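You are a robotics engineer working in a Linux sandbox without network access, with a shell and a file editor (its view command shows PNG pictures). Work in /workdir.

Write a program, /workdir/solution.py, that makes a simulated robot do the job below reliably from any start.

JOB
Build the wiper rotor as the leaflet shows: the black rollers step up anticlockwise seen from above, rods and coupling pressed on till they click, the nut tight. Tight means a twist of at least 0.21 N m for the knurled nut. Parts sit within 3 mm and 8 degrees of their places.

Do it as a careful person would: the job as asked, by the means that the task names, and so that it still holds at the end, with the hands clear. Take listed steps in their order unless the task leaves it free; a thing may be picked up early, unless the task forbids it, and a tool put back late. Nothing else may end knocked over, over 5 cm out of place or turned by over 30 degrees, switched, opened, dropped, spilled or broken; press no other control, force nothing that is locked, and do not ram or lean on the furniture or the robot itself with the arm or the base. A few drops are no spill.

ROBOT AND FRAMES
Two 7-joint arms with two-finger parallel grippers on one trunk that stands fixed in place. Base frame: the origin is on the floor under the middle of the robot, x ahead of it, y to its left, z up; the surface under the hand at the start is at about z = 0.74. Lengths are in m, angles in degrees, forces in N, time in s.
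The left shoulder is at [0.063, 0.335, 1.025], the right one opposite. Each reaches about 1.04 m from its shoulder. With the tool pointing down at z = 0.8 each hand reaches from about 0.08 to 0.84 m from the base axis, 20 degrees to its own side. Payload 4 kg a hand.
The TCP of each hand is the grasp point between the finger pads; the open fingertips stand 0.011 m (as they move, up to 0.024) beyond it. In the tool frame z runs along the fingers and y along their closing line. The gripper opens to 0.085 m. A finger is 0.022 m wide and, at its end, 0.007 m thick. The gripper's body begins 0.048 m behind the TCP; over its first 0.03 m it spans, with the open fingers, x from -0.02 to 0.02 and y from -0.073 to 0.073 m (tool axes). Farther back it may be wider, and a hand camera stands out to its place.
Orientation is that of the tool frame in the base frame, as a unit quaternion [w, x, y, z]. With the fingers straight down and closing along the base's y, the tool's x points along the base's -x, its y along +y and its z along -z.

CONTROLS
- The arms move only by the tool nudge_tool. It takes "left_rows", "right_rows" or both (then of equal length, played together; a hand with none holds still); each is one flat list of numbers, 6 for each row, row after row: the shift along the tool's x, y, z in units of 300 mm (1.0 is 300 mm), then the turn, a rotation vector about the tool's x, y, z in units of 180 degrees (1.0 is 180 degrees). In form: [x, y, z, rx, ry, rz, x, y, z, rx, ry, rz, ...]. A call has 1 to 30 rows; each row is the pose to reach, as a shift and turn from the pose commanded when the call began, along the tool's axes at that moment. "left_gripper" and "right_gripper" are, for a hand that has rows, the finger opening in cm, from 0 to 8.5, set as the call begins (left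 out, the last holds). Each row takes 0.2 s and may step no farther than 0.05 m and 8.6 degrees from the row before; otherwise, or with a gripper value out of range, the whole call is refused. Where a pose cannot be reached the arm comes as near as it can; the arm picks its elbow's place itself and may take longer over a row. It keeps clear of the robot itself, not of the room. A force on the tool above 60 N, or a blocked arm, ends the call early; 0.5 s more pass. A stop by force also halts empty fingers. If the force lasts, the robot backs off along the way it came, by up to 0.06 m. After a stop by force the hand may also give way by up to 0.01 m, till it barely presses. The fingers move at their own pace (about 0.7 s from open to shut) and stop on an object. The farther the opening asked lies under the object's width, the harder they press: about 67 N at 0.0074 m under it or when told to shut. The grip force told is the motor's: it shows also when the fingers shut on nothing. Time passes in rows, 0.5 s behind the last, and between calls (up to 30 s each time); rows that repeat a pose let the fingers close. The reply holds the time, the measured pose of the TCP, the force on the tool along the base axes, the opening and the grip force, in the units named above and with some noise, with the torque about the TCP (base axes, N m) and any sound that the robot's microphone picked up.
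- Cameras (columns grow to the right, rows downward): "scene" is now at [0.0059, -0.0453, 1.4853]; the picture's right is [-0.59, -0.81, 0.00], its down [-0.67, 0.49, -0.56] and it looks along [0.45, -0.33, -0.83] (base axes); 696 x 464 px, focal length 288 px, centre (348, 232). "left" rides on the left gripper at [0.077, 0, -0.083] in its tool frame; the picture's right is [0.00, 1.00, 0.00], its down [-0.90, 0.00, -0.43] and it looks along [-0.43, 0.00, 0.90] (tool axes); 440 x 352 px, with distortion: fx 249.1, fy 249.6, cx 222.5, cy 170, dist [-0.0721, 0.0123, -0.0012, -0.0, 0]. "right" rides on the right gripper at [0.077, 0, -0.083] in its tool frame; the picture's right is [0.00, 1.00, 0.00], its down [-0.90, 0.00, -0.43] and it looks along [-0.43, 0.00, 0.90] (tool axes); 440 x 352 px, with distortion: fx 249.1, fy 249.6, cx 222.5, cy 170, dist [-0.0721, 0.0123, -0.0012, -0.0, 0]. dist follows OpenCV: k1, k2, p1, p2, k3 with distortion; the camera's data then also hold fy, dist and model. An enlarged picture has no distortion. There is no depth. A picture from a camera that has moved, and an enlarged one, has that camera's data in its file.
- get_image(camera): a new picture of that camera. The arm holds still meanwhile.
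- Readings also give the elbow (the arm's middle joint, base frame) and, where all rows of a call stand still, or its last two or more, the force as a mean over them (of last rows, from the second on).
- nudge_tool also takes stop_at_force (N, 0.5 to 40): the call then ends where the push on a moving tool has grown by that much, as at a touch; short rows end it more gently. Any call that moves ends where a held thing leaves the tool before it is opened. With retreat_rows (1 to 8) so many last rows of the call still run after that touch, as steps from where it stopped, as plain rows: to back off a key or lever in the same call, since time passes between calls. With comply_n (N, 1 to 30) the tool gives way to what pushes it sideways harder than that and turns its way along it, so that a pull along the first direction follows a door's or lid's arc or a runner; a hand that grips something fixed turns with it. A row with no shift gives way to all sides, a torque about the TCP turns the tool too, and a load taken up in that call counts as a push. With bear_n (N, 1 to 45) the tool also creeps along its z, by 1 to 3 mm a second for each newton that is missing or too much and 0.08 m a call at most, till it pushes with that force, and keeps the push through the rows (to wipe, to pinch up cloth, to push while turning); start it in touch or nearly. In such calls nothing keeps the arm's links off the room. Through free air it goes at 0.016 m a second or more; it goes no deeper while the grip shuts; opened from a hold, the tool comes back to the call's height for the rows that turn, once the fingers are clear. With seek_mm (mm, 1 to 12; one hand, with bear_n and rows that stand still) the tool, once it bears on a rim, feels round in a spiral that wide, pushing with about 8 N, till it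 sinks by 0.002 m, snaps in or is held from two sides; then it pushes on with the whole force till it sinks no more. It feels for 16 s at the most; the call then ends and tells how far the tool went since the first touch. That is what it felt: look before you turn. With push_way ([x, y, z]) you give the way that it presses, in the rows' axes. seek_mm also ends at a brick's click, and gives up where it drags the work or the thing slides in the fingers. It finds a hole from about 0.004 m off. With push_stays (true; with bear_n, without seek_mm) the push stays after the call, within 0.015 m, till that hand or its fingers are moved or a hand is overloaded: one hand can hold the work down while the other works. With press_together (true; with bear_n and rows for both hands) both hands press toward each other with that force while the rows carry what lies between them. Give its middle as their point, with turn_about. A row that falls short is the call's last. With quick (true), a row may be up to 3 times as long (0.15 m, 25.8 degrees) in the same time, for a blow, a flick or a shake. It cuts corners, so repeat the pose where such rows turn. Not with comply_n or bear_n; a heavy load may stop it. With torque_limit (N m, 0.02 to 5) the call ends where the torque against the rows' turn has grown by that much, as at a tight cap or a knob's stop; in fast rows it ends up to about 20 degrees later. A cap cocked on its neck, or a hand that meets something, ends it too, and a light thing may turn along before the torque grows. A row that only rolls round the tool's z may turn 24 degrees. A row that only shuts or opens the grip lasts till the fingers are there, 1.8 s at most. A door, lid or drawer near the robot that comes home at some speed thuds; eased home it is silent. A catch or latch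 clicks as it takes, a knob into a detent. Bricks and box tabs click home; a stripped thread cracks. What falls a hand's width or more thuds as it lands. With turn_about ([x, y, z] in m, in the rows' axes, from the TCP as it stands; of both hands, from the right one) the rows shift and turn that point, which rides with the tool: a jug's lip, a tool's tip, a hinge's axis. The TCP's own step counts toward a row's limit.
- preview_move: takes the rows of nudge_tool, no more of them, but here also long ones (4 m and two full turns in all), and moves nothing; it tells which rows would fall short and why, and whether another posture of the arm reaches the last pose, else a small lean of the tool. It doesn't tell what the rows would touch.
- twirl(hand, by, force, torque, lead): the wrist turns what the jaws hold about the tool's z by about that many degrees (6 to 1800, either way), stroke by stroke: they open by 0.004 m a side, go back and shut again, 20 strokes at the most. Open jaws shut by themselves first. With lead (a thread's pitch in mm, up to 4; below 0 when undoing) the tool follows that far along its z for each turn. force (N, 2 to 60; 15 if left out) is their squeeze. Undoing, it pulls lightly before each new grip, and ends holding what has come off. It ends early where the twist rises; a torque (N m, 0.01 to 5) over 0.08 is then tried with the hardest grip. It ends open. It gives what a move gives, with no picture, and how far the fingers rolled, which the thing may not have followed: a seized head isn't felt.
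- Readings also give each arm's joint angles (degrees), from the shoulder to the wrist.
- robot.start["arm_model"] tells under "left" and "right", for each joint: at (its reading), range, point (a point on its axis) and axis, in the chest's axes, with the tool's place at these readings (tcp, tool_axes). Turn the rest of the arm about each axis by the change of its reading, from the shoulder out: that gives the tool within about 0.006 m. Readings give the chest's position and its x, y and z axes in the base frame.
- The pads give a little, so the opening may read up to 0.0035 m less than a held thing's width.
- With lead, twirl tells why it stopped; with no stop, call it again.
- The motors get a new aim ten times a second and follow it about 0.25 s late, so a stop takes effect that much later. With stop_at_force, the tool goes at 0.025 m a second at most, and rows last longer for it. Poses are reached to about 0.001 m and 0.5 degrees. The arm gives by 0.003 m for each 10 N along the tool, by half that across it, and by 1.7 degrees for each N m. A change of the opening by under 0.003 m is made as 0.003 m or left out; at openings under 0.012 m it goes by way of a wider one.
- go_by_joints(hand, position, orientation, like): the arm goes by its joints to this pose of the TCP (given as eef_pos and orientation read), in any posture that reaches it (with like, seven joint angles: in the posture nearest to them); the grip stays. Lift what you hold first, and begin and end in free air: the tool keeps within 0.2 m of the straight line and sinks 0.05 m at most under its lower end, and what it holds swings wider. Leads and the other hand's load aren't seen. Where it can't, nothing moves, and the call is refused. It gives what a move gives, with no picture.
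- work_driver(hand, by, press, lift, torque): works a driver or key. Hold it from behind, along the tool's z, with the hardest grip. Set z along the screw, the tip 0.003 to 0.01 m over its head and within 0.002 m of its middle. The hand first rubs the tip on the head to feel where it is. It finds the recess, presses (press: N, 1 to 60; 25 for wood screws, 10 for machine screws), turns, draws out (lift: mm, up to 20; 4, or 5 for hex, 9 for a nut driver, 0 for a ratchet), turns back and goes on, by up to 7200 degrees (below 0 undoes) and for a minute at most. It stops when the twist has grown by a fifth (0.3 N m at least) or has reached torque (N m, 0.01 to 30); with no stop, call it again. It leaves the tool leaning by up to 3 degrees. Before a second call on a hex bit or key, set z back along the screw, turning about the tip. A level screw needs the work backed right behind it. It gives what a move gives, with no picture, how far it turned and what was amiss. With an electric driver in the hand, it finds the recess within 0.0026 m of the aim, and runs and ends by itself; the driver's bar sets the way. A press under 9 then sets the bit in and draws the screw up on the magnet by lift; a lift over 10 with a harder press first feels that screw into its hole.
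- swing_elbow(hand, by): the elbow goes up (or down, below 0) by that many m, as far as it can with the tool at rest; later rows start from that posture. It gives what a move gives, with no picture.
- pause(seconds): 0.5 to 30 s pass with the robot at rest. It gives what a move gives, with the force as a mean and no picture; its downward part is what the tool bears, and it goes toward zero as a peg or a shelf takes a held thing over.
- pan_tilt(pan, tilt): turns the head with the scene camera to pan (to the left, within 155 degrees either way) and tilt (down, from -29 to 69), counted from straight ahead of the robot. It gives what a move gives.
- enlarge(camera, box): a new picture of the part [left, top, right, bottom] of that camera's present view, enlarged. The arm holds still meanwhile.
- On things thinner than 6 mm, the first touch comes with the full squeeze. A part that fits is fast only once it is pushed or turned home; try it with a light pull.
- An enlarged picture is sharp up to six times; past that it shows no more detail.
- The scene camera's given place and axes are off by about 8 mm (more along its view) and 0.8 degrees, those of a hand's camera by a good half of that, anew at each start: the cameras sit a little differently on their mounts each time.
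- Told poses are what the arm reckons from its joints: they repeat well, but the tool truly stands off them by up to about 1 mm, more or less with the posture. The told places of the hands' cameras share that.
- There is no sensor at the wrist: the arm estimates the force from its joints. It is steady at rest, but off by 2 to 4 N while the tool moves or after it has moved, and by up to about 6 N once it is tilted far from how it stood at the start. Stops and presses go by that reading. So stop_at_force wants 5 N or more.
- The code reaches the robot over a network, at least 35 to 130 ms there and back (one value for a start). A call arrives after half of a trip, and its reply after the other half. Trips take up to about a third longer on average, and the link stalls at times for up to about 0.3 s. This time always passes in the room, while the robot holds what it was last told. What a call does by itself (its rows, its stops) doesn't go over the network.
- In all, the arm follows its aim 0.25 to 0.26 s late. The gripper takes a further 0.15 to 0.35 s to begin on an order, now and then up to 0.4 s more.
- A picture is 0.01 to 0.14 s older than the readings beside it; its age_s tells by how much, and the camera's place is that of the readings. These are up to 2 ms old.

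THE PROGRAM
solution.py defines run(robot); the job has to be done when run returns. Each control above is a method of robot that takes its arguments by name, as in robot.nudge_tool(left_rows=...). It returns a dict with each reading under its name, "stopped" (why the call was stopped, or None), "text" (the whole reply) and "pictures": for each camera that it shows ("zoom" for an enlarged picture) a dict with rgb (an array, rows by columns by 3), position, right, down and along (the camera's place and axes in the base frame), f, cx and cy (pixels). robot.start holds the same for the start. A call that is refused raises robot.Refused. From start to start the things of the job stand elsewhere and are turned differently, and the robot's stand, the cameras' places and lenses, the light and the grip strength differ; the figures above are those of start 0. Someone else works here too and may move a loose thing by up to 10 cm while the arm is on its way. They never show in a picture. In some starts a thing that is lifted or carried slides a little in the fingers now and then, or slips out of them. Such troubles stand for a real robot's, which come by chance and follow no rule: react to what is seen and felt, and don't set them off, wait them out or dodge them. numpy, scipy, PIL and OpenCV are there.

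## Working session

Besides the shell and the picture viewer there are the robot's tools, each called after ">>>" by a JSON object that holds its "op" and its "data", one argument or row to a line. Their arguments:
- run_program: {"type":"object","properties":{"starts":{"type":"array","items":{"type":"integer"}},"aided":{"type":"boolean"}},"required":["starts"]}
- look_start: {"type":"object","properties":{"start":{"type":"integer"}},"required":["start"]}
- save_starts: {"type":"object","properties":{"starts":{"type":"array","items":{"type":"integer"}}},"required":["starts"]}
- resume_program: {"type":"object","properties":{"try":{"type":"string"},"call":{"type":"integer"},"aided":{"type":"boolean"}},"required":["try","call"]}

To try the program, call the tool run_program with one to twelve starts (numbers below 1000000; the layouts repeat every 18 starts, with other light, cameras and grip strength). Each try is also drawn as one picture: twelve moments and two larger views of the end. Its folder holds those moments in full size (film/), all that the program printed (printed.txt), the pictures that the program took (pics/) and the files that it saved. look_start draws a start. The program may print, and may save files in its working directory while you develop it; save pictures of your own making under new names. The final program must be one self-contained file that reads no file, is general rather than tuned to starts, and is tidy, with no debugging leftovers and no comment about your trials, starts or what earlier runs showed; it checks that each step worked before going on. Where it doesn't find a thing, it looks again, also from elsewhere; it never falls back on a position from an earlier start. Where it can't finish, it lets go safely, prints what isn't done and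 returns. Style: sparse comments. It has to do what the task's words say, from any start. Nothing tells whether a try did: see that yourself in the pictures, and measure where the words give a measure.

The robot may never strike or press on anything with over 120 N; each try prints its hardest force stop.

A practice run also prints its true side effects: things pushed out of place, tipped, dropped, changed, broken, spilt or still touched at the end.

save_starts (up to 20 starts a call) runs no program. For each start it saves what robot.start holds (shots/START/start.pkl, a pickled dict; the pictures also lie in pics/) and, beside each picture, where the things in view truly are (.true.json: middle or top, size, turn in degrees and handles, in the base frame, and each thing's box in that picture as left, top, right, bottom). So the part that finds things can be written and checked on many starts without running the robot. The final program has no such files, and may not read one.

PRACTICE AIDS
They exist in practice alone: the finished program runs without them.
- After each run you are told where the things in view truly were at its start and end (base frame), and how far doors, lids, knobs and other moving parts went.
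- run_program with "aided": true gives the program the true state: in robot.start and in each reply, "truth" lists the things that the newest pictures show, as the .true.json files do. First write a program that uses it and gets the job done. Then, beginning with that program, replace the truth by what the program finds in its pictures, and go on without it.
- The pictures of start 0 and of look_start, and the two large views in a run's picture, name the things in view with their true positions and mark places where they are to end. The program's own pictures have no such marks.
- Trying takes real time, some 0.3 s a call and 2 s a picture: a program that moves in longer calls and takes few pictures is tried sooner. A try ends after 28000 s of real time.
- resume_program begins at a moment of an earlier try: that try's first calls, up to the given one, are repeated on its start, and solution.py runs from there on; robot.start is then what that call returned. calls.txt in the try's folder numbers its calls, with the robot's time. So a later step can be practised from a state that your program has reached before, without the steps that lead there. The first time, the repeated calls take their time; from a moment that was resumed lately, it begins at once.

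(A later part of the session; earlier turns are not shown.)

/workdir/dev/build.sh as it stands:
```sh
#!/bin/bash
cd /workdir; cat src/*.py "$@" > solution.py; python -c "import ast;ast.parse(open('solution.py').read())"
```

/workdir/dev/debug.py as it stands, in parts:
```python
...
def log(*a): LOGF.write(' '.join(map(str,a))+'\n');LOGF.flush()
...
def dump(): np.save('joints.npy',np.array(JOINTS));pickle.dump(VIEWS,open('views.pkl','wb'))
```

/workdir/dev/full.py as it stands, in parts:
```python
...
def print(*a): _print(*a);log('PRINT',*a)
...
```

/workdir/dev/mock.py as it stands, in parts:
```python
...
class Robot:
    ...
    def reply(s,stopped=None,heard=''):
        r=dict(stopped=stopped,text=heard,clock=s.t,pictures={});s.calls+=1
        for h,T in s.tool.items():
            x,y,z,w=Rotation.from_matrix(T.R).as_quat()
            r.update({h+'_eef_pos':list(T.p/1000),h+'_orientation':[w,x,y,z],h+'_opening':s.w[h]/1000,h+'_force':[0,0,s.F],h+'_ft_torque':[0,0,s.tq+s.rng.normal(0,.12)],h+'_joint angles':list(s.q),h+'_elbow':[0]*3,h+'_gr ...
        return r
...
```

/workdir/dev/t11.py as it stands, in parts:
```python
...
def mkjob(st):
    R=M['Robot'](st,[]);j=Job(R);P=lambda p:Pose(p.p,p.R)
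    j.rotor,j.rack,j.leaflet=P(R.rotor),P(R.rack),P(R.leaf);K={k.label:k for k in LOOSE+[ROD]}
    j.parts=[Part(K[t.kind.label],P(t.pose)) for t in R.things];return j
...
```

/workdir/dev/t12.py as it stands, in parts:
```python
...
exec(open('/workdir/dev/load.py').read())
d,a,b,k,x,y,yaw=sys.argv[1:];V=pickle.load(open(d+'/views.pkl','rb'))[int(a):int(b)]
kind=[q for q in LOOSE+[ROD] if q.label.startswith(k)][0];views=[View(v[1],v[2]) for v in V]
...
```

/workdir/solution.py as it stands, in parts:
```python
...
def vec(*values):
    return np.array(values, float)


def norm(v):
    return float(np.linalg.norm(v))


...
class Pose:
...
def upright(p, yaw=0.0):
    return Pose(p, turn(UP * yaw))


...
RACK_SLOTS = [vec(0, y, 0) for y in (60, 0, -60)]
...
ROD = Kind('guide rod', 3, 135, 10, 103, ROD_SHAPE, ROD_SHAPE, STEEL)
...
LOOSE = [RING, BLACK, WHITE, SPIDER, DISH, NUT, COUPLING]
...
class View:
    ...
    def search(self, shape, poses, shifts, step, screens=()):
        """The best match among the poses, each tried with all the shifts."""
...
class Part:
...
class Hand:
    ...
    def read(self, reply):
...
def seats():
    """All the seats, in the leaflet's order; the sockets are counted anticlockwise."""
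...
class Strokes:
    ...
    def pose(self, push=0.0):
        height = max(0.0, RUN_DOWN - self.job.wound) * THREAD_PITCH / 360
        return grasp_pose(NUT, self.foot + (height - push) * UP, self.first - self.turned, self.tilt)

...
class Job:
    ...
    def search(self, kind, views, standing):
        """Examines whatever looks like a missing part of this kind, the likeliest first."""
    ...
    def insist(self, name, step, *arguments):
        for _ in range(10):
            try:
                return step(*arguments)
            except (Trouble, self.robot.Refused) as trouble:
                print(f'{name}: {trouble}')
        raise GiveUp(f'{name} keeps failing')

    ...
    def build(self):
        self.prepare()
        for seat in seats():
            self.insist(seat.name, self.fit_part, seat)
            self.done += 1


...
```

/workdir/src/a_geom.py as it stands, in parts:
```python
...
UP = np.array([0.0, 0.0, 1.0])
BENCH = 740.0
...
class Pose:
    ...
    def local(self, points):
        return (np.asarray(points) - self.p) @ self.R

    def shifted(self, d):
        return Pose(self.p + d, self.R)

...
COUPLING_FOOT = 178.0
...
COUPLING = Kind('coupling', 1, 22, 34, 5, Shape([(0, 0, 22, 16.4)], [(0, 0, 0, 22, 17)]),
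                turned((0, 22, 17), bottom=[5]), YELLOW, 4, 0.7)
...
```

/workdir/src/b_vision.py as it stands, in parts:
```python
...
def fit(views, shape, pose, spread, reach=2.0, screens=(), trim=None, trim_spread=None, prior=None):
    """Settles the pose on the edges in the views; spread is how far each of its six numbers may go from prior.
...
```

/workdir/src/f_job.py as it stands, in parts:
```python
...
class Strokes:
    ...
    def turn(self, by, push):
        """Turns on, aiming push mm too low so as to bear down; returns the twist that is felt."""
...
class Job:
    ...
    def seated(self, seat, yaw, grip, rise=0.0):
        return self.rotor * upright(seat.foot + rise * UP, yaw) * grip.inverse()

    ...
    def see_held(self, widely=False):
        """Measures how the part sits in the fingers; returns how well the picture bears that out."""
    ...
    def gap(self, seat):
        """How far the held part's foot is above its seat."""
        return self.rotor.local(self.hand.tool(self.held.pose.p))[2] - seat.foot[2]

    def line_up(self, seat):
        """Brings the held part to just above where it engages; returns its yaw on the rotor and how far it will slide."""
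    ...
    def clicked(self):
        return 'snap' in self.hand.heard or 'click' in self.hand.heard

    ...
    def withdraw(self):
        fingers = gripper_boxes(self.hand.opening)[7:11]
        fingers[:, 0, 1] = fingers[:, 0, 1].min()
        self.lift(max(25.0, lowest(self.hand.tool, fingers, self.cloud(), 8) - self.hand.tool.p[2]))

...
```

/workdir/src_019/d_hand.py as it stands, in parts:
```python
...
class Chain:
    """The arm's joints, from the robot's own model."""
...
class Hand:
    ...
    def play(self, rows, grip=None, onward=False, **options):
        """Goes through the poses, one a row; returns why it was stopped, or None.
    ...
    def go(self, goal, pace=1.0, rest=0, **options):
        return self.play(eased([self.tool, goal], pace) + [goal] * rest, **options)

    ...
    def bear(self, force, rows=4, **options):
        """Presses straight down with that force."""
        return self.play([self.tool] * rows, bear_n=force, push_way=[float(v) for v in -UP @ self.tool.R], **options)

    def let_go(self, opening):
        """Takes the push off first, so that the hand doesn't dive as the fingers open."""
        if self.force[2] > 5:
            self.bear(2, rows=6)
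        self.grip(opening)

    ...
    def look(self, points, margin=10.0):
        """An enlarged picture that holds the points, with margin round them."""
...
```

View /tmp/m.png

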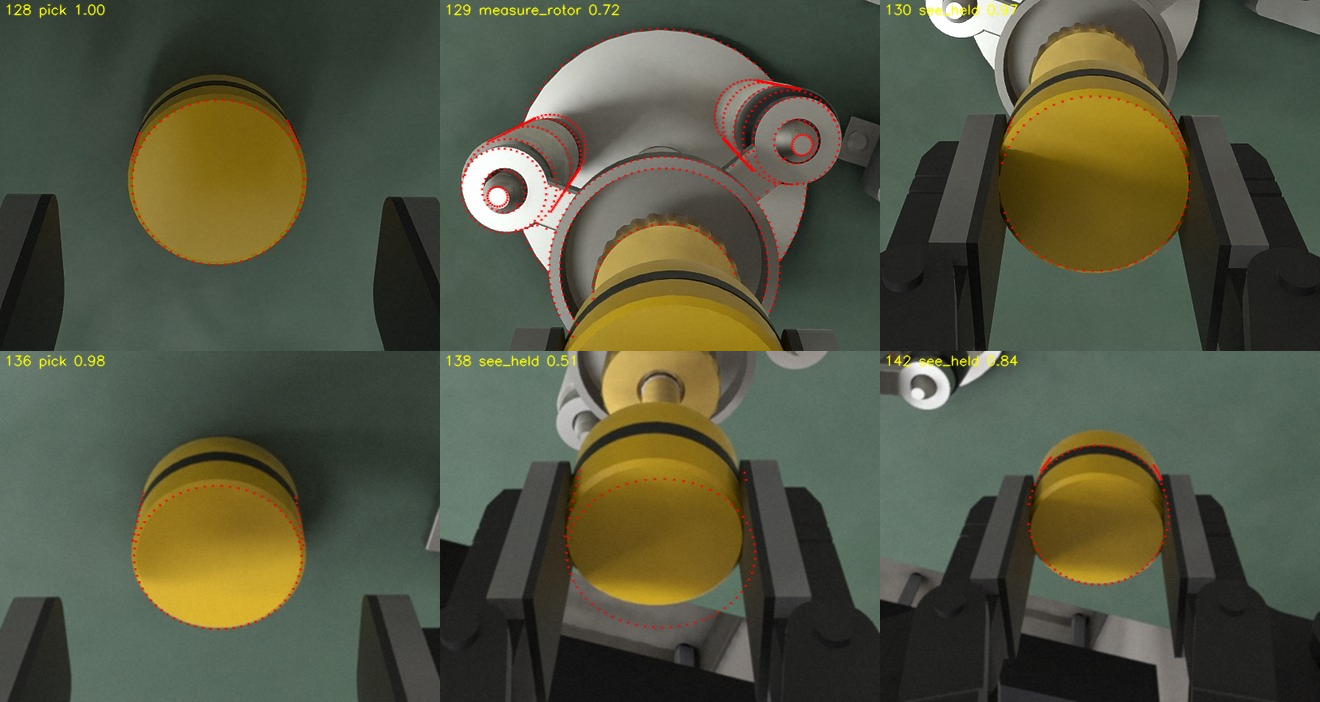

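View /workdir/runs/021_start19/film.png

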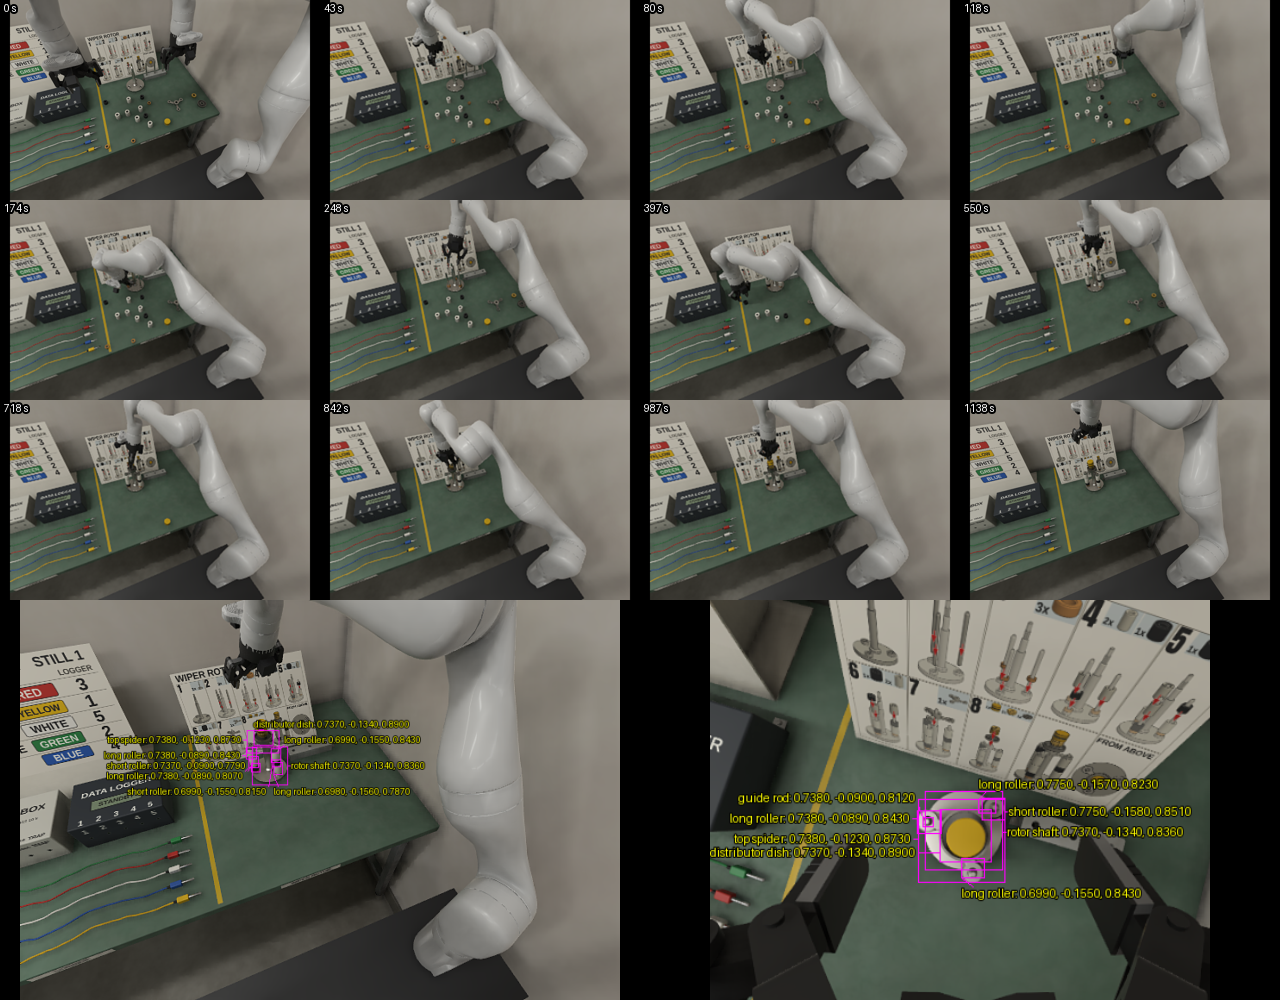

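```bash
cd /workdir && cat dev/t11.py dev/load.py; for s in 19 23 1 20 31 5; do echo "== $s"; grep -n -m1 '== coupling' runs/021_start$s/log.txt; awk '/== coupling/{print prev; exit} /t=/{prev=$0}' runs/021_start$s/log.txt; done; head -5 runs/021_start19/calls.txt; grep -n ' 93[0-9]\.' runs/021_start19/calls.txt | cut -c1-150; sed -n 1,227p src/b_vision.py
```

```text
exec(open('/workdir/dev/load.py').read())
sys.path.insert(0,'/workdir/dev')
import runpy
M=runpy.run_path('/workdir/dev/mock.py')
def mkjob(st):
    R=M['Robot'](st,[]);j=Job(R);P=lambda p:Pose(p.p,p.R)
    j.rotor,j.rack,j.leaflet=P(R.rotor),P(R.rack),P(R.leaf);K={k.label:k for k in LOOSE+[ROD]}
    j.parts=[Part(K[t.kind.label],P(t.pose)) for t in R.things];return j
if __name__=='__main__':
  for st in range(18):
    j=mkjob(st);S=seats();out=[]
    for k in range(3):
        j.fitted=S[:k];row=[]
        for tilt in (-45,-50,-55,-60):
            rod=Part(ROD,ROD.at_rest(vec(400,0,BENCH),0,90));tool=fallen_grasp(rod,0,tilt);g=tool.inverse()*rod.pose
            row.append(j.placing(g,S[k],j.cloud())[0])
        out.append(np.round(row,1))
    print(st,j.rotor.p[:2].round(),*out)
import glob,pickle,json,sys,time
for _f in sorted(glob.glob('/workdir/src/*.py')): exec(open(_f).read())
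sys.path.insert(0,'/workdir/dev')
from mont import mont
np.set_printoptions(precision=2,suppress=True,linewidth=200)
def truth(s):
    th={}
    for c in ['scene','left','right']:
        for t in json.load(open(f'/workdir/shots/{s%18}/pics/000_{c}.true.json'))['things']: th[(t['name'],tuple(t['centre']))]=t
    return list(th.values())
def draw(v,items,k=1):
    im=cv2.resize(v.rgb[...,::-1],None,fx=k,fy=k,interpolation=cv2.INTER_CUBIC)
    for shape,pose in items:
        X,_=v.outline(shape,pose)
        for u in (v.pixel(pose(X))+.5)*k-.5:
            cv2.circle(im,tuple(np.round(u*16).astype(int)),10,(0,0,255),-1,cv2.LINE_AA,4)
    return im
== 19
741:== coupling cpu 86
play<go<lift t=929.7 [ 730.9 -132.2  965.2] F [ 1.4 -1.2 -0.9] w 41.7 g 0 
== 23
737:== coupling cpu 82
play<go<lift t=880.3 [ 480.3 -130.5  962.6] F [-0.2  2.5 -1. ] w 42.4 g 0 
== 1
946:== coupling cpu 185
play<go<lift t=1239.4 [ 730.2 -137.3  964.2] F [-1.1 -1.7 -2.2] w 42.1 g 0 
== 20
860:== coupling cpu 135
play<go<lift t=1026.2 [569.4 -94.7 964. ] F [ 1.5 -0.2  0.3] w 41.6 g 0 
== 31
744:== coupling cpu 91
play<go<lift t=857.3 [ 517.9 -149.4  963.2] F [ 0.2 -0.5 -1.2] w 42.0 g 0 
== 5
989:== coupling cpu 227
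play<go<lift t=1161.1 [ 481.2 -132.3  963.5] F [-1.  -0.1 -1.1] w 42.3 g 0 
1 2.5 s nudge_tool
2 11.8 s go_by_joints
3 13.6 s go_by_joints
4 13.7 s enlarge
5 13.7 s enlarge
563:563 931.3 s nudge_tool
564:564 933.5 s go_by_joints
565:565 937.6 s go_by_joints
566:566 937.7 s enlarge
567:567 938.9 s nudge_tool

# ---------------------------------------------------------------- seeing

MOUNT = Pose((76.7, 0, -83.0), np.stack([vec(0, 1, 0), vec(-0.9026, 0, -0.4305), vec(-0.4305, 0, 0.9026)], 1))
FRAME = (440, 352)
LENS_F, LENS_CENTRE = 249.3, vec(222.5, 170)


def sample(image, uv, how=cv2.INTER_LINEAR):
    return cv2.remap(image, uv.astype(np.float32), None, how, borderMode=cv2.BORDER_CONSTANT)


def edge_field(log_image, valid=None):
    """Edge directions as doubled angles, near unit length at every clear edge."""
    gx = cv2.Sobel(log_image, cv2.CV_32F, 1, 0) / 8
    gy = cv2.Sobel(log_image, cv2.CV_32F, 0, 1) / 8
    field = np.dstack([(gx * gx - gy * gy).sum(2), (2 * gx * gy).sum(2)])
    power = np.linalg.norm(field, axis=2)
    floor = 12 * np.median(power if valid is None else power[valid]) + 2e-4
    field /= (power + floor)[..., None]
    return field if valid is None else field * valid[..., None]


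def doubled(normals):
    return np.stack([normals[:, 0] ** 2 - normals[:, 1] ** 2, 2 * normals[:, 0] * normals[:, 1]], 1)


def screened(screens, points, eye):
    """Which points are hidden behind any of the screens (shape, pose)."""
    return sum((shape.hides(pose.local(points), pose.local(eye)) for shape, pose in screens), np.zeros(len(points))) > 0


class View:
    """An undistorted picture from the hand camera."""

    def __init__(self, picture, trim):
        axes = np.stack([picture['right'], picture['down'], picture['along']], 1)
        self.told = Pose(1000 * np.asarray(picture['position']), Rotation.from_matrix(axes).as_matrix())
        self.tool = self.told * MOUNT.inverse()
        self.eye = self.told.varied(trim)
        self.f, self.centre = picture['f'], vec(picture['cx'], picture['cy']) - 0.5
        self.rgb = np.ascontiguousarray(picture['rgb'][..., :3])
        self.log = cv2.GaussianBlur(np.log(self.rgb.astype(np.float32) + 20), (0, 0), 0.8)
        self.field = edge_field(self.log)
        self.noise = float(np.median(np.linalg.norm(np.diff(self.log, axis=1), axis=2)))
        self.boxes = np.zeros((0, 2, 3))
        green = self.rgb[::2, ::2][self.log[::2, ::2, 1] - self.log[::2, ::2, 0] > 0.09]
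        self.mat = np.median(green, axis=0) if len(green) > 200 else vec(60, 85, 70)

    def pixel(self, points):
        d = self.eye.local(points)
        return d[..., :2] / np.maximum(d[..., 2:], 1.0) * self.f + self.centre

    def ground(self, uv, z):
        uv = np.asarray(uv, float)
        d = np.concatenate([(uv - self.centre) / self.f, np.ones(uv.shape[:-1] + (1,))], -1) @ self.eye.R.T
        return self.eye.p + d * (z - self.eye.p[2]) / np.minimum(d[..., 2:], -0.2)

    def scale(self, point):
        return self.f / max(self.eye.local(point)[2], 1.0)

    def shows(self, points, margin=4):
        """Which points are in the picture and not behind the gripper."""
        uv = self.pixel(points)
        inside = (uv > margin).all(-1) & (uv < vec(*self.rgb.shape[1::-1]) - margin).all(-1)
        eye = self.tool.local(self.eye.p)
        d = self.tool.local(points) - eye + 1e-9
        for low, high in self.boxes:
            a, b = (low - eye) / d, (high - eye) / d
            enter, leave = np.minimum(a, b).max(-1), np.maximum(a, b).min(-1)
            inside &= ~((enter < leave) & (enter < 1) & (leave > 0))
        return inside

    def outline(self, shape, pose, screens=()):
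        points, along = shape.outline(pose.local(self.eye.p))
        seen = self.shows(pose(points)) & ~screened(screens, pose(points), self.eye.p)
        return points[seen], along[seen]

    def normals(self, pose, points, along):
        uv = self.pixel(pose(points))
        t = self.pixel(pose(points + 0.1 * along)) - uv
        t /= np.linalg.norm(t, axis=1)[:, None] + 1e-12
        return uv, t[:, ::-1] * (1, -1)

    def edges(self, pose, points, along, reach):
        """The nearest clear edge across each outline point: its pixel, the normal and a weight."""
        uv, n = self.normals(pose, points, along)
        if not len(uv):
            return uv, n, np.zeros(0)
        k = np.arange(-np.ceil(reach) - 1.5, np.ceil(reach) + 1.6, 0.5)
        line = uv[:, None] + n[:, None] * k[:, None]
        profile = sum(sample(self.log, line + a * n[:, None, ::-1] * (1, -1), cv2.INTER_CUBIC) for a in (-1.5, 0, 1.5)) / 3
        g, k = np.linalg.norm(profile[:, 2:] - profile[:, :-2], axis=2), k[1:-1]
        least = max(0.025, 2.2 * self.noise)
        peak = (g[:, 1:-1] >= g[:, 2:]) & (g[:, 1:-1] > g[:, :-2]) & (g[:, 1:-1] > least) & (g[:, 1:-1] < 3)
        merit = peak * np.sqrt(g[:, 1:-1]) * np.exp(-0.5 * (k[1:-1] / reach) ** 2)
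        i, j = np.arange(len(uv)), merit.argmax(1) + 1
        a, b, c = g[i, j - 1], g[i, j], g[i, j + 1]
        found = merit.max(1) > 0
        offset = found * (k[j] + 0.25 * np.clip((a - c) / np.minimum(a - 2 * b + c, -1e-9), -2, 2))
        return uv + n * offset[:, None], n, found * np.minimum(1, b / (3 * least))

    def support(self, shape, pose, screens=(), slack=0.5):
        """The share of the visible outline that has an edge within slack."""
        points, along = self.outline(shape, pose, screens)
        if len(points) < 10:
            return 0.0
        limit = max(1.0, slack * self.scale(pose(points.mean(0))))
        uv, n, w = self.edges(pose, points, along, limit)
        aligned = (sample(self.field, uv[None])[0] * doubled(n)).sum(1) > 0.1
        return float(np.mean((w > 0) & aligned & (np.linalg.norm(uv - self.pixel(pose(points)), axis=1) < limit)))

    def search(self, shape, poses, shifts, step, screens=()):
        """The best match among the poses, each tried with all the shifts."""
        field = cv2.GaussianBlur(self.field, (0, 0), max(0.5, 0.4 * step * self.scale(poses[0].p)))
        best, merit = poses[0], -np.inf
        for pose in poses:
            points, along = self.outline(shape, pose, screens)
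            if len(points) < 10:
                continue
            n = doubled(self.normals(pose, points, along)[1])
            score = (sample(field, self.pixel(pose(points)[None] + shifts[:, None])) * n).sum(2).mean(1)
            if score.max() > merit:
                best, merit = pose.shifted(shifts[score.argmax()]), score.max()
        return best

    def green(self, points):
        """Which points are as green as the mat."""
        colour = sample(self.log, self.pixel(points))
        return colour[..., 1] - colour[..., 0] > 0.45 * np.log((self.mat[1] + 20) / (self.mat[0] + 20))

    def colour(self, points):
        """The median colour of those points that can be seen."""
        points = points[self.shows(points, 1)]
        if len(points) < 3:
            return None
        return np.median(sample(self.rgb, self.pixel(points)[None])[0], axis=0)


def grid(a, b, reach_a, reach_b, step):
    i, j = np.meshgrid(np.arange(-(reach_a // step), reach_a // step + 1), np.arange(-(reach_b // step), reach_b // step + 1))
    return step * (i.reshape(-1, 1) * vec(*a) + j.reshape(-1, 1) * vec(*b))


def level_grid(reach, step):
    return grid((1, 0, 0), (0, 1, 0), reach, reach, step)


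def fit(views, shape, pose, spread, reach=2.0, screens=(), trim=None, trim_spread=None, prior=None):
    """Settles the pose on the edges in the views; spread is how far each of its six numbers may go from prior.

    With trim, the camera's mounting error is fitted too and returned as well.
    """
    prior = prior or pose
    sigma = np.maximum(np.concatenate([spread, [] if trim is None else trim_spread]), 1e-3)
    start = prior.inverse() * pose
    x = np.concatenate([start.p, turn_of(start.R), [] if trim is None else trim])

    def place(x):
        if trim is not None:
            for view in views:
                view.eye = view.told.varied(x[6:])
        return prior.varied(x[:6])

    def project(x):
        now = place(x)
        return np.vstack([view.pixel(now(points)) for view, (points, _) in zip(views, outlines)])

    widest = max(2.0, reach * views[0].scale(pose.p))
    for pixels in np.geomspace(widest, 1.5, 5):
        now = place(x)
        outlines = [view.outline(shape, now, screens) for view in views]
        uv, n, w = map(np.concatenate, zip(*[view.edges(now, *o, pixels) for view, o in zip(views, outlines)]))
        if w.sum() < 5:
            break
        base = project(x)
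        J = np.stack([((project(x + 0.01 * e) - base) * n).sum(1) * 100 for e in np.eye(len(x))], 1) * sigma
        r0, step, soft = ((base - uv) * n).sum(1), np.zeros(len(x)), max(0.5, pixels / 3)
        for _ in range(4):
            weight = 0.1 * w / (soft ** 2 + (r0 + J @ step) ** 2)
            step = -np.linalg.solve(J.T @ (J * weight[:, None]) + np.eye(len(x)), J.T @ (weight * r0) + x / sigma)
        x = x + sigma * step
    return place(x) if trim is None else (place(x), x[6:])


def raster(view, z, step):
    """A level grid of points that covers the picture."""
    h, w = view.rgb.shape[:2]
    corners = view.ground([(0, 0), (w, 0), (0, h), (w, h)], z)
    low = np.maximum(corners.min(0), view.eye.p - 480)
    high = np.minimum(corners.max(0), view.eye.p + 480)
    x, y = np.meshgrid(np.arange(low[0], high[0], step), np.arange(low[1], high[1], step))
    return np.dstack([x, y, z + 0 * x])


def peaks(score, least, apart):
    return np.argwhere((score > least) & (score >= cv2.dilate(score, np.ones((apart, apart), np.uint8))))


class TopView:
    """A picture redrawn as from straight above, true to scale (1 px = 1 mm) at one height."""

    def __init__(self, view, z):
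        self.points = raster(view, z, 1)
        (h, w), (rows, columns) = view.rgb.shape[:2], self.points.shape[:2]
        self.valid = np.repeat(np.repeat(view.shows(self.points[::4, ::4]), 4, 0), 4, 1)[:rows, :columns]
        self.valid = cv2.erode(self.valid.astype(np.uint8), np.ones((5, 5), np.uint8)) > 0
        blur = 0.5 * view.scale(view.ground((w / 2, h / 2), z))
        source = cv2.GaussianBlur(view.log, (0, 0), blur) if blur > 0.6 else view.log
        self.field = edge_field(sample(source, view.pixel(self.points)), self.valid if self.valid.any() else None)

    def match(self, points, along, least):
        """Places where the outline, seen from above, matches at least that well."""
        half = int(np.abs(points[:, :2]).max()) + 3
        kernel = np.zeros((2 * half + 1, 2 * half + 1, 2), np.float32)
        cell = np.round(points[:, :2]).astype(int) + half
        np.add.at(kernel, (cell[:, 1], cell[:, 0]), -doubled(along) / len(points))
        score = sum(cv2.filter2D(self.field[..., c], -1, kernel[..., c], borderType=cv2.BORDER_CONSTANT) for c in (0, 1))
        return [(float(score[i, j]), self.points[i, j]) for i, j in peaks(score, least, 13)]


def flat_outline(shape, z):
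    """The shape's edges at about that height, closely sampled."""
    curves = [circle(*rim, int(8 * rim[3])) for rim in shape.rims if abs(rim[2] - z) < 1]
    curves += [segment(a, b, 1) for a, b in shape.lines if abs(a[2] - z) < 1]
    return np.vstack([c[0] for c in curves]), np.vstack([c[1] for c in curves])
```

```bash
cd /workdir && cat src/c_find.py
```

```text
# ---------------------------------------------------------------- finding

class Part:
    def __init__(self, kind, pose, merit=1.0):
        self.kind, self.pose, self.merit = kind, pose, merit

    @property
    def rest(self):
        return 90 * round(self.pose.lean / 90)

    @property
    def screen(self):
        return self.kind.body if self.rest else self.kind.shape, self.pose

    @property
    def middle(self):
        return self.pose(self.kind.height / 2 * UP)

    @property
    def points(self):
        levels = np.linspace(0, 1, 2 + self.kind.height // 14 * bool(self.rest))
        return self.pose(np.vstack([self.kind.shape.tops() * (1, 1, t) for t in levels]))

    def reversed(self):
        return Part(self.kind, self.pose * Pose(self.kind.height * UP, turn([0, 180, 0])), self.merit)


def tint(view, points):
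    """Lightness, redness and yellowness at the points, compared with the mat."""
    colour = view.colour(points)
    if colour is None:
        return None
    ratio = np.log((colour + 3) / (view.mat + 3))
    return ratio.mean(), ratio[0] - ratio[1], ratio[1] - ratio[2]


def has_colour(view, kind, pose):
    if pose.lean < 20 and kind is ROD:
        return True
    if pose.lean < 20:
        seen = tint(view, pose(circle(0, 0, kind.height, kind.face, 24)[0]))
    else:
        seen = tint(view, pose(np.vstack([circle(0, 0, t * kind.height, 0.28 * kind.width, 10)[0] for t in (0.2, 0.5, 0.8)])))
    slack = 0 if pose.lean < 20 else 0.4
    return seen is not None and seen[1] > 0.05 and kind.colour[0][0] - slack <= seen[0] <= kind.colour[0][1] \
        and kind.colour[1][0] <= seen[2] <= kind.colour[1][1]


def mat_share(view, points):
    """The share of the visible points that show the mat."""
    points = points[view.shows(points, 1)]
    return float(view.green(points[None]).mean()) if len(points) > 4 else 0.0


def best_yaw(view, shape, p, screens=()):
    pose = view.search(shape, [upright(p, a) for a in range(0, 120, 4)], level_grid(2, 1), 2, screens)
    return fit([view], shape, pose, (3, 3, 0, 0, 0, 5), screens=screens)


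def sight_rotor(view, shape):
    found = []
    for _, p in TopView(view, BENCH + 12).match(*flat_outline(DISC, 12), 0.25):
        pose = best_yaw(view, shape, vec(p[0], p[1], BENCH))
        if view.shows(pose(np.array(SOCKETS) + 12 * UP)).all():
            found.append((view.support(shape, pose, slack=0.8), pose))
    return max(found, key=lambda f: f[0], default=(0.0, None))


def sight_rack(view):
    top, found = TopView(view, BENCH + RACK_TOP), []
    points, along = flat_outline(RACK, RACK_TOP)
    for yaw in range(-9, 10, 3):
        R = turn(UP * yaw)
        found += [(score, upright((p[0], p[1], BENCH), yaw)) for score, p in top.match(points @ R.T, along @ R.T, 0.3)]
    for score, pose in sorted(found, key=lambda f: -f[0]):
        face = pose(grid((1, 0, 0), (0, 1, 0), 12, 72, 6) + RACK_TOP * UP)
        if view.shows(face).all() and mat_share(view, face) < 0.3 and mat_share(view, pose(segment((-45, -70, 0), (-45, 70, 0), 5)[0])) > 0.4:
            return score, fit([view], RACK, pose, (3, 3, 0, 0, 0, 3))
    return 0.0, None


def sight_leaflet(views, rack):
    """The right end of the leaflet's foot, where paper begins behind the rack."""
    along = np.arange(200, -180, -3.0)

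    def paper(line, depth):
        points, votes = line(np.c_[depth + 0 * along, along, 0 * along]), 0 * along
        for view in views:
            colour = sample(view.rgb, view.pixel(points)[None])[0].astype(float)
            votes += view.shows(points) * np.sign(colour[:, 0] - 1.8 * view.mat[0])
        return np.sign(votes)

    best = (60, rack * upright((35, -110, 0)))
    for line in (rack * upright((x, 0, 0), yaw) for x in range(25, 85, 3) for yaw in range(-6, 7, 3)):
        gain = np.cumsum(2 * paper(line, 4) - paper(line, -4))
        if gain.max() > best[0]:
            best = (gain.max(), line * upright((0, along[gain.argmax()], 0)))
    return best[1]


def sight_parts(view, kinds):
    """The parts of these kinds that stand on the mat."""
    found, tops = [], {}
    for kind in kinds:
        level = kind.shape.rims[0][2]
        if level not in tops:
            tops[level] = TopView(view, BENCH + level)
        for score, p in tops[level].match(*flat_outline(kind.shape, level), kind.least):
            pose = upright((p[0], p[1], BENCH))
            if not has_colour(view, kind, pose) or mat_share(view, pose(circle(0, 0, 0, kind.width / 2 + 12, 36)[0])) < 0.3:
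                continue
            if kind is SPIDER:
                pose = best_yaw(view, kind.shape, pose.p)
                if view.support(Shape(kind.shape.rims[2:]), pose, slack=0.8) < 0.5:
                    continue
            found.append(Part(kind, pose, score))
    return found


def patches(view, kind, rest, screens):
    """Poses at which a patch that isn't mat, nor any known thing, has the size of the fallen part."""
    points = raster(view, BENCH + (kind.width if rest == 90 else kind.height) / 2, 2)
    odd, known = ~view.green(points), np.zeros(points.shape[:2], np.uint8)
    known[odd] = screened(screens, view.ground(view.pixel(points[odd]), BENCH), view.eye.p)
    known = cv2.dilate(known, np.ones((5, 5), np.uint8)) > 0
    field = (view.shows(points) * np.where(odd, ~known, -1)).astype(np.float32)
    half = (max(kind.height, kind.width) + 30) // 4
    x, y = 2.0 * np.mgrid[-half:half + 1, -half:half + 1][::-1]
    yaws, scores = range(0, 180, 180 if rest == 180 else 3 if kind is ROD else 15), []
    for c, s, _ in map(heading, yaws):
        beyond = np.hypot(x, y) - kind.width / 2 if rest == 180 else \
            np.maximum(abs(c * x + s * y) - kind.height / 2, abs(c * y - s * x) - kind.width / 2)
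        inner, outer = beyond < -0.5, (beyond > 3) & (beyond < 8)
        scores.append(cv2.filter2D(field, -1, inner / inner.sum() - 0.6 * outer / outer.sum(), borderType=cv2.BORDER_CONSTANT))
    best, score = np.argmax(scores, axis=0), np.max(scores, axis=0)
    found = sorted(peaks(score, 0.7 if kind is ROD else 0.9, half | 1), key=lambda cell: -score[tuple(cell)])
    return [kind.at_rest(vec(*points[i, j, :2], BENCH), yaws[best[i, j]], rest) for i, j in found[:6]]


def settle(views, kind, spot, yaw, rest, screens, reach):
    """The part in that rest that best fits the views near spot."""
    turns = [0] if rest != 90 else range(-4, 5) if kind is ROD else range(-24, 25, 6)
    poses, found = [kind.at_rest(spot, yaw + a, rest) for a in turns], []
    spread = (1, 3, 3, 4, 0.5, 0) if rest == 90 else (3, 3, 1, 0, 0, 0)
    for view in views:
        pose = fit(views, kind.body, view.search(kind.body, poses, level_grid(reach, 1), 1, screens), spread, screens=screens)
        found.append(Part(kind, pose, np.mean([other.support(kind.body, pose, screens, slack=0.7) for other in views])))
    return max(found, key=lambda part: part.merit)


def credible(views, part):
    """Whether it has its colour; a rod must have mat on both sides, or any straight edge would pass for one."""
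    sides = [part.pose(segment((0, y, 0), (0, y, ROD.height), 4)[0]) for y in (-11, 11) if part.kind is ROD]
    return any(has_colour(view, part.kind, part.pose) for view in views) \
        and all(max(mat_share(view, side) for view in views) > 0.4 for side in sides)


def sight_fallen(view, kind, screens):
    """The parts of this kind that lie on their side or upside down."""
    found = []
    for rest in (90, 180) if kind in (DISH, NUT, COUPLING) else (90,) if kind.body else ():
        for pose in patches(view, kind, rest, screens):
            if has_colour(view, kind, pose):
                spot = vec(*Part(kind, pose).middle[:2], BENCH)
                found.append(settle([view], kind, spot, bearing(pose.R[:, 2]), rest, screens, 5))
    return [part for part in found if part.merit > 0.45 and credible([view], part)]


def evidence(views, part, screens):
    """How many more of the part's edge points are seen in the views than missed."""
    body, pose = part.kind.body, part.pose
    return sum(len(view.outline(body, pose, screens)[0]) * (2 * view.support(body, pose, screens, slack=0.7) - 1) for view in views)


def pointing(views, rod):
    """The lying rod with its tip at the end that looks narrower."""
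    ends = [rod.pose(grid((0, 1, 0), (0, 0, 1), 9, 0.5, 0.25) + z * UP) for z in (2, ROD.height - 2)]
    taper = sum(mat_share(view, ends[1]) - mat_share(view, ends[0]) for view in views if view.shows(np.vstack(ends)).all())
    return rod if taper >= 0 else rod.reversed()


def identify(views, part, screens):
    """The part as it rests about there, or None."""
    kind, spot = part.kind, vec(*part.middle[:2], BENCH)
    if kind is ROD:
        best = pointing(views, settle(views, kind, spot, bearing(part.pose.R[:, 2]), 90, screens, 20))
    else:
        ways = [(0, 0)] + [(0, 180)] * kind.keyed + [(yaw, 90) for yaw in range(0, 360 if kind.keyed else 180, 45)]
        best = max((settle(views, kind, spot, *way, screens, 20) for way in ways), key=lambda p: evidence(views, p, screens))
    return best if best.merit > (0.5 if kind is ROD else 0.65) and credible(views, best) else None


def distinct(sightings, screens):
    """One part for each thing in the sightings (part, view); what only overlaps a better one is left out."""
    parts, screens = [], list(screens)
    for part, view in sorted(sightings, key=lambda s: -s[0].merit - (s[0].kind in (SPIDER, DISH))):
        same = [p for p in parts if p.kind is part.kind and norm(p.middle - part.middle) < 15]
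        behind = view.ground(view.pixel(part.middle if part.rest else part.pose(part.kind.height * UP)), BENCH)[None]
        if same:
            same[0].merit = min(same[0].merit + 0.08, 1.0)
        elif not screened(screens, behind, view.eye.p)[0]:
            parts.append(part)
            screens.append(part.screen)
    return parts
```

```bash
cd /workdir && cat >> dev/debug.py <<'EOF'
STATES=[]
def _pp(p): return None if p is None else (p.p.tolist(),p.R.tolist())
def _state(j): return dict(rotor=_pp(j.rotor),rack=_pp(j.rack),leaflet=_pp(j.leaflet),parts=[(p.kind.label,_pp(p.pose),float(p.merit)) for p in j.parts],done=j.done,slot=None if j.slot is None else j.slot.tolist(),upset=j.upset,wound=j.wound,trim=j.hand.trim.tolist(),bias=j.hand.bias.tolist(),clock=j.hand.reply['clock'],calls=NCALL[0])
_ins2=Job.insist
def _i2(self,name,*a):
    STATES.append((name,_state(self)));pickle.dump(STATES,open('states.pkl','wb'));return _ins2(self,name,*a)
Job.insist=_i2
EOF
cat > dev/resume.py <<'EOF'
"""resume.py run_dir 'step name' [hooks...]: builds solution.py to carry on from that step; prints the call number."""
import sys,os,re,pickle,subprocess
run,step=sys.argv[1:3];hooks=sys.argv[3:]
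if os.path.exists(run+'/states.pkl'):
    st=[s for n,s in pickle.load(open(run+'/states.pkl','rb')) if n==step][0]
else:
    sys.argv=sys.argv[:1];src=open('/workdir/dev/t11.py').read().split("if __name__")[0];exec(src)
    j=mkjob(int(run.split('start')[-1]));L=open(run+'/log.txt').read().split('\n');k=[i for i,l in enumerate(L) if l.startswith('== '+step)][0]
    m=[re.search(r'measure_rotor \[(.*?)\] y (\S+)',l) for l in L[:k]];m=[x for x in m if x][-1]
    pp=lambda p:(p.p.tolist(),p.R.tolist())
    S=seats();done=[s.name for s in S].index(step);parts=list(j.parts)
    for l in L[:k]:
        g=re.search(r'fit pick \[(.*?)\]',l)
        if g:
            p=vec(*g.group(1).split());q=min(parts,key=lambda q:norm(q.pose.p-p))
            if norm(q.pose.p-p)<10: parts.remove(q)
    left={s.kind for s in S[done:]};parts=[p for p in parts if p.kind in left]
    clock=float([re.search(r't=(\S+)',l).group(1) for l in L[:k] if ' t=' in l][-1])
    st=dict(rotor=pp(upright(vec(*m.group(1).split()),float(m.group(2)))),rack=pp(j.rack),leaflet=pp(j.leaflet),parts=[(p.kind.label,pp(p.pose),1.0) for p in parts],
        done=done,slot=j.rack(RACK_SLOTS[0]).tolist(),upset=False,wound=0.0,trim=pickle.load(open(run+'/views.pkl','rb'))[-1][2].tolist(),bias=[0,0,0],clock=clock)
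call=[int(l.split()[0]) for l in open(run+'/calls.txt') if 'enlarge' not in l and float(l.split()[1])<=st['clock']+0.06][-1]
open('/tmp/state.py','w').write(f'''
STATE={st!r}
def _prep(self):
    s=STATE;P=lambda v:Pose(v[0],np.array(v[1]));K={{k.label:k for k in LOOSE+[ROD]}}
    self.rotor,self.rack,self.leaflet=P(s['rotor']),P(s['rack']),P(s['leaflet'])
    self.parts=[Part(K[l],P(p),m) for l,p,m in s['parts']];self.slot=vec(*s['slot']);self.upset=s['upset'];self.wound=s['wound']
    self.hand.trim=vec(*s['trim']);self.hand.bias=vec(*s['bias']);self.hand.read(self.robot.start);self.done=s['done'];self.fitted=seats()[:self.done]
def _build(self):
    _prep(self)
    for seat in seats()[self.done:globals().get('UNTIL',99)]:
        self.insist(seat.name,self.fit_part,seat);self.done+=1
Job.build=_build
''')
subprocess.run(['/workdir/dev/build.sh','dev/debug.py','dev/full.py','/tmp/state.py',*hooks])
print('call',call,'clock',st['clock'],[(p[0],[round(v) for v in p[1][0]]) for p in st['parts']])
EOF
python dev/resume.py runs/021_start19 coupling; python - <<'EOF'
import pickle
s=pickle.load(open('/workdir/shots/0/start.pkl','rb'));print(s.keys())
EOF
cat dev/e9.py | head -30
```

```text
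dict_keys(['stopped', 'text', 'clock', 'left_eef_pos', 'left_orientation', 'left_force', 'left_ft_torque', 'left_opening', 'left_grasp_force', 'left_joint angles', 'left_elbow', 'right_eef_pos', 'right_orientation', 'right_force', 'right_ft_torque', 'right_opening', 'right_grasp_force', 'right_joint angles', 'right_elbow', 'chest position', 'chest axes', 'head pan, tilt', 'pictures', 'arm_model'])
def lay_some(job, kinds):
    for kind in kinds:
        done=False
        for part in [p for p in job.parts if p.kind is kind and not p.rest]:
            cloud=job.cloud(without=part);opts=[]
            for tilt in ((30,35) if kind in(ROD,DISH) else (35,30,-45,-50)):
                for yaw in YAWS:
                    c,sh=job.crowding(grasp_pose(kind,part.pose.p,yaw,tilt,None if kind is ROD else 3),open_boxes(kind),cloud,55)
                    g=grasp_pose(kind,part.pose.p,yaw,tilt).inverse()*part.pose
                    if c<np.inf and not sh and landings(kind,g,90): opts.append((c,yaw,tilt))
            if opts:
                log('== lay',kind.label,part.pose.p,min(opts))
                try:
                    job.pick(part,*min(opts)[1:]);job.put_down((90,));log('laid',job.parts[-1].middle,bearing(job.parts[-1].pose.R[:,2]))
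                except (Trouble,GiveUp) as e:
                    print(kind.label,e)
                    if job.held: job.hand.grip(60);job.held=None
                break
        else: print('no grip',kind.label)
def run(robot):
    job=Job(robot)
    try:
        job.prepare()
        log('leaflet',job.rack.local(job.leaflet.p),job.leaflet.yaw)
        lay_some(job,[ROD,WHITE,BLACK,COUPLING,NUT,RING,DISH,ROD])
        n=len(VIEWS);job.survey(SCANS[0]+SCANS[1][:3]);log('survey',n,len(VIEWS))
        for part in [p for p in job.parts if p.rest]:
            k=0
            for roll,tilt in ((0,-25),(70,0),(-70,0),(0,0)):
                g=job.viewpoint(part.middle,210,roll,tilt)Traceback (most recent call last):
  File "/workdir/dev/resume.py", line 8, in <module>
    j=mkjob(int(run.split('start')[-1]));L=open(run+'/log.txt').read().split('\n');k=[i for i,l in enumerate(L) if l.startswith('== '+step)][0]
                ^^^^^^^^^
AttributeError: 'function' object has no attribute 'split'
```

```bash
cd /workdir && sed -i 's/^run,step=/rd,step=/; s/run+/rd+/g; s/int(run.split/int(rd.split/' dev/resume.py && python - <<'EOF'
p='/workdir/dev/resume.py';s=open(p).read()
s=s.replace("open('/tmp/state.py','w').write(f'''","s0=pickle.load(open('/workdir/shots/0/start.pkl','rb'));MODEL={k:s0[k] for k in ('arm_model','chest position')}\nopen('/tmp/state.py','w').write(f'''\n_ci=Chain.__init__\nChain.__init__=lambda self,start,side:_ci(self,{MODEL!r},side)")
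open(p,'w').write(s)
EOF
cat > dev/x1.py <<'EOF'

def peek(job,name):
    v=job.hand.look(job.rotor(COUPLING.hull+COUPLING_FOOT*UP),25)
    shape=COUPLING.shape;pose=job.rotor*upright(COUPLING_FOOT*UP)
    near=v.search(shape,[pose],np.arange(15)[:,None]*UP,1)
    f=fit([v],shape,near,(1.5,1.5,3,4,4,0));log('PEEK',name,job.rotor.local(f.p)-COUPLING_FOOT*UP,'lean %.1f'%f.lean,f.R[:,2]*100)
_insert=Job.insert
def insert(self,seat):
    hand,kind=self.hand,seat.kind
    yaw,short=self.line_up(seat)
    log('tool z',hand.tool.R[:,2]*100,'x',hand.tool.R[:,0]*100)
    goal=self.seated(seat,yaw,self.held.pose,-4)
    hand.go(goal,stop_at_force=7);self.gap(seat)
    hand.bear(8);self.gap(seat)
    for f in (10,14,18):
        if self.clicked(): break
        centre=self.rotor.p
        rows=[Pose(centre,turn(UP*a))*hand.tool.shifted(-centre) for a in (-5,-10,-5,0,5,10,5,0)]
        hand.play(rows,bear_n=f,push_way=[float(v) for v in -UP@hand.tool.R]);self.gap(seat)
    self.see_held()
    hand.let_go(kind.width+10);self.held=None;self.fitted.append(seat)
    self.withdraw();peek(self,'after grip')
Job.insert=insert
Job.insist=lambda self,name,step,*a:step(*a)
EOF
python dev/resume.py runs/021_start19 coupling dev/x1.py
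```

```text
call 561 clock 929.7 [('coupling', [680, -251, 740])]
```

```bash
cd /workdir && python - <<'EOF'
p='/workdir/dev/resume.py';s=open(p).read()
s=s.replace("    clock=float(","""    stock=[l for l in L[:k] if l.startswith('  stock') or l.startswith('  round')][-1];K={q.label[:5]:q for q in LOOSE+[ROD]}
    picks=[vec(*g.group(1).split()) for g in (re.search(r'fit pick \\[(.*?)\\]',l) for l in L[L.index(stock):k]) if g]
    parts=[Part(K[a],upright((float(x),float(y),BENCH))) for a,x,y in re.findall(r'([a-z][a-z ]{4})\\d*\\((-?\\d+),(-?\\d+),',stock)]
    parts=[p for p in parts if p.kind in left and all(norm(p.pose.p-q)>10 for q in picks)]
    clock=float(""")
open(p,'w').write(s)
EOF
python dev/resume.py runs/021_start19 coupling dev/x1.py
```

```text
call 561 clock 929.7 [('coupling', [389, -224, 740])]
```

>>> {"op": "resume_program", "data": {
  "try": "021_start19",
  "call": 561
}}

```text
start 19: the program ran to its end; ended at 992 s after 42 calls; force stops 0; side effects: none; picture: runs/022_start19/film.png
truly, at the start (base frame, m): rotor shaft middle [0.733, -0.137, 0.836], turned -170.0 degrees; thrust ring middle [0.374, 0.112, 0.744], turned 93.0 degrees; short roller middle [0.473, -0.126, 0.75], turned -119.0 degrees; long roller middle [0.523, -0.034, 0.758], turned 122.0 degrees; long roller middle [0.524, 0.023, 0.758], turned 89.0 degrees; thrust ring middle [0.555, -0.175, 0.744], turned 100.0 degrees; long roller middle [0.613, -0.064, 0.758], turned 15.0 degrees; short roller middle [0.613, -0.148, 0.75], turned 84.0 degrees; long roller middle [0.465, -0.075, 0.758], turned 61.0 degrees; thrust ring middle [0.355, -0.019, 0.744], turned 115.0 degrees; long roller middle [0.406, -0.13, 0.758], turned -52.0 degrees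; long roller middle [0.524, -0.112, 0.758], turned -5.0 degrees; short roller middle [0.655, 0.073, 0.75], turned 24.0 degrees; top spider middle [0.48, -0.328, 0.75], turned -98.0 degrees; distributor dish middle [0.43, -0.475, 0.747], turned 82.0 degrees; guide rod middle [0.775, -0.235, 0.807], turned -90.0 degrees
truly, at the end (base frame, m): rotor shaft middle [0.735, -0.135, 0.836], turned -180.0 degrees; thrust ring middle [0.773, -0.156, 0.765], turned -37.0 degrees; short roller middle [0.774, -0.158, 0.851], turned 169.0 degrees; long roller middle [0.774, -0.156, 0.823], turned 14.0 degrees; long roller middle [0.735, -0.09, 0.843], turned 28.0 degrees; thrust ring middle [0.735, -0.091, 0.765], turned -164.0 degrees; long roller middle [0.697, -0.158, 0.787], turned 35.0 degrees; short roller middle [0.734, -0.09, 0.779], turned 130.0 degrees; long roller middle [0.698, -0.157, 0.843], turned 42.0 degrees; thrust ring middle [0.697, -0.157, 0.765], turned 124.0 degrees; long roller middle [0.773, -0.157, 0.787], turned 96.0 degrees; long roller middle [0.735, -0.09, 0.807], turned 91.0 degrees; short roller middle [0.698, -0.157, 0.815], turned 29.0 degrees; top spider middle [0.736, -0.124, 0.873], turned 180.0 degrees; distributor dish middle [0.735, -0.135, 0.89], turned -83.0 degrees; guide rod middle [0.735, -0.091, 0.812], turned -140.0 degrees
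The rotor is built.
```

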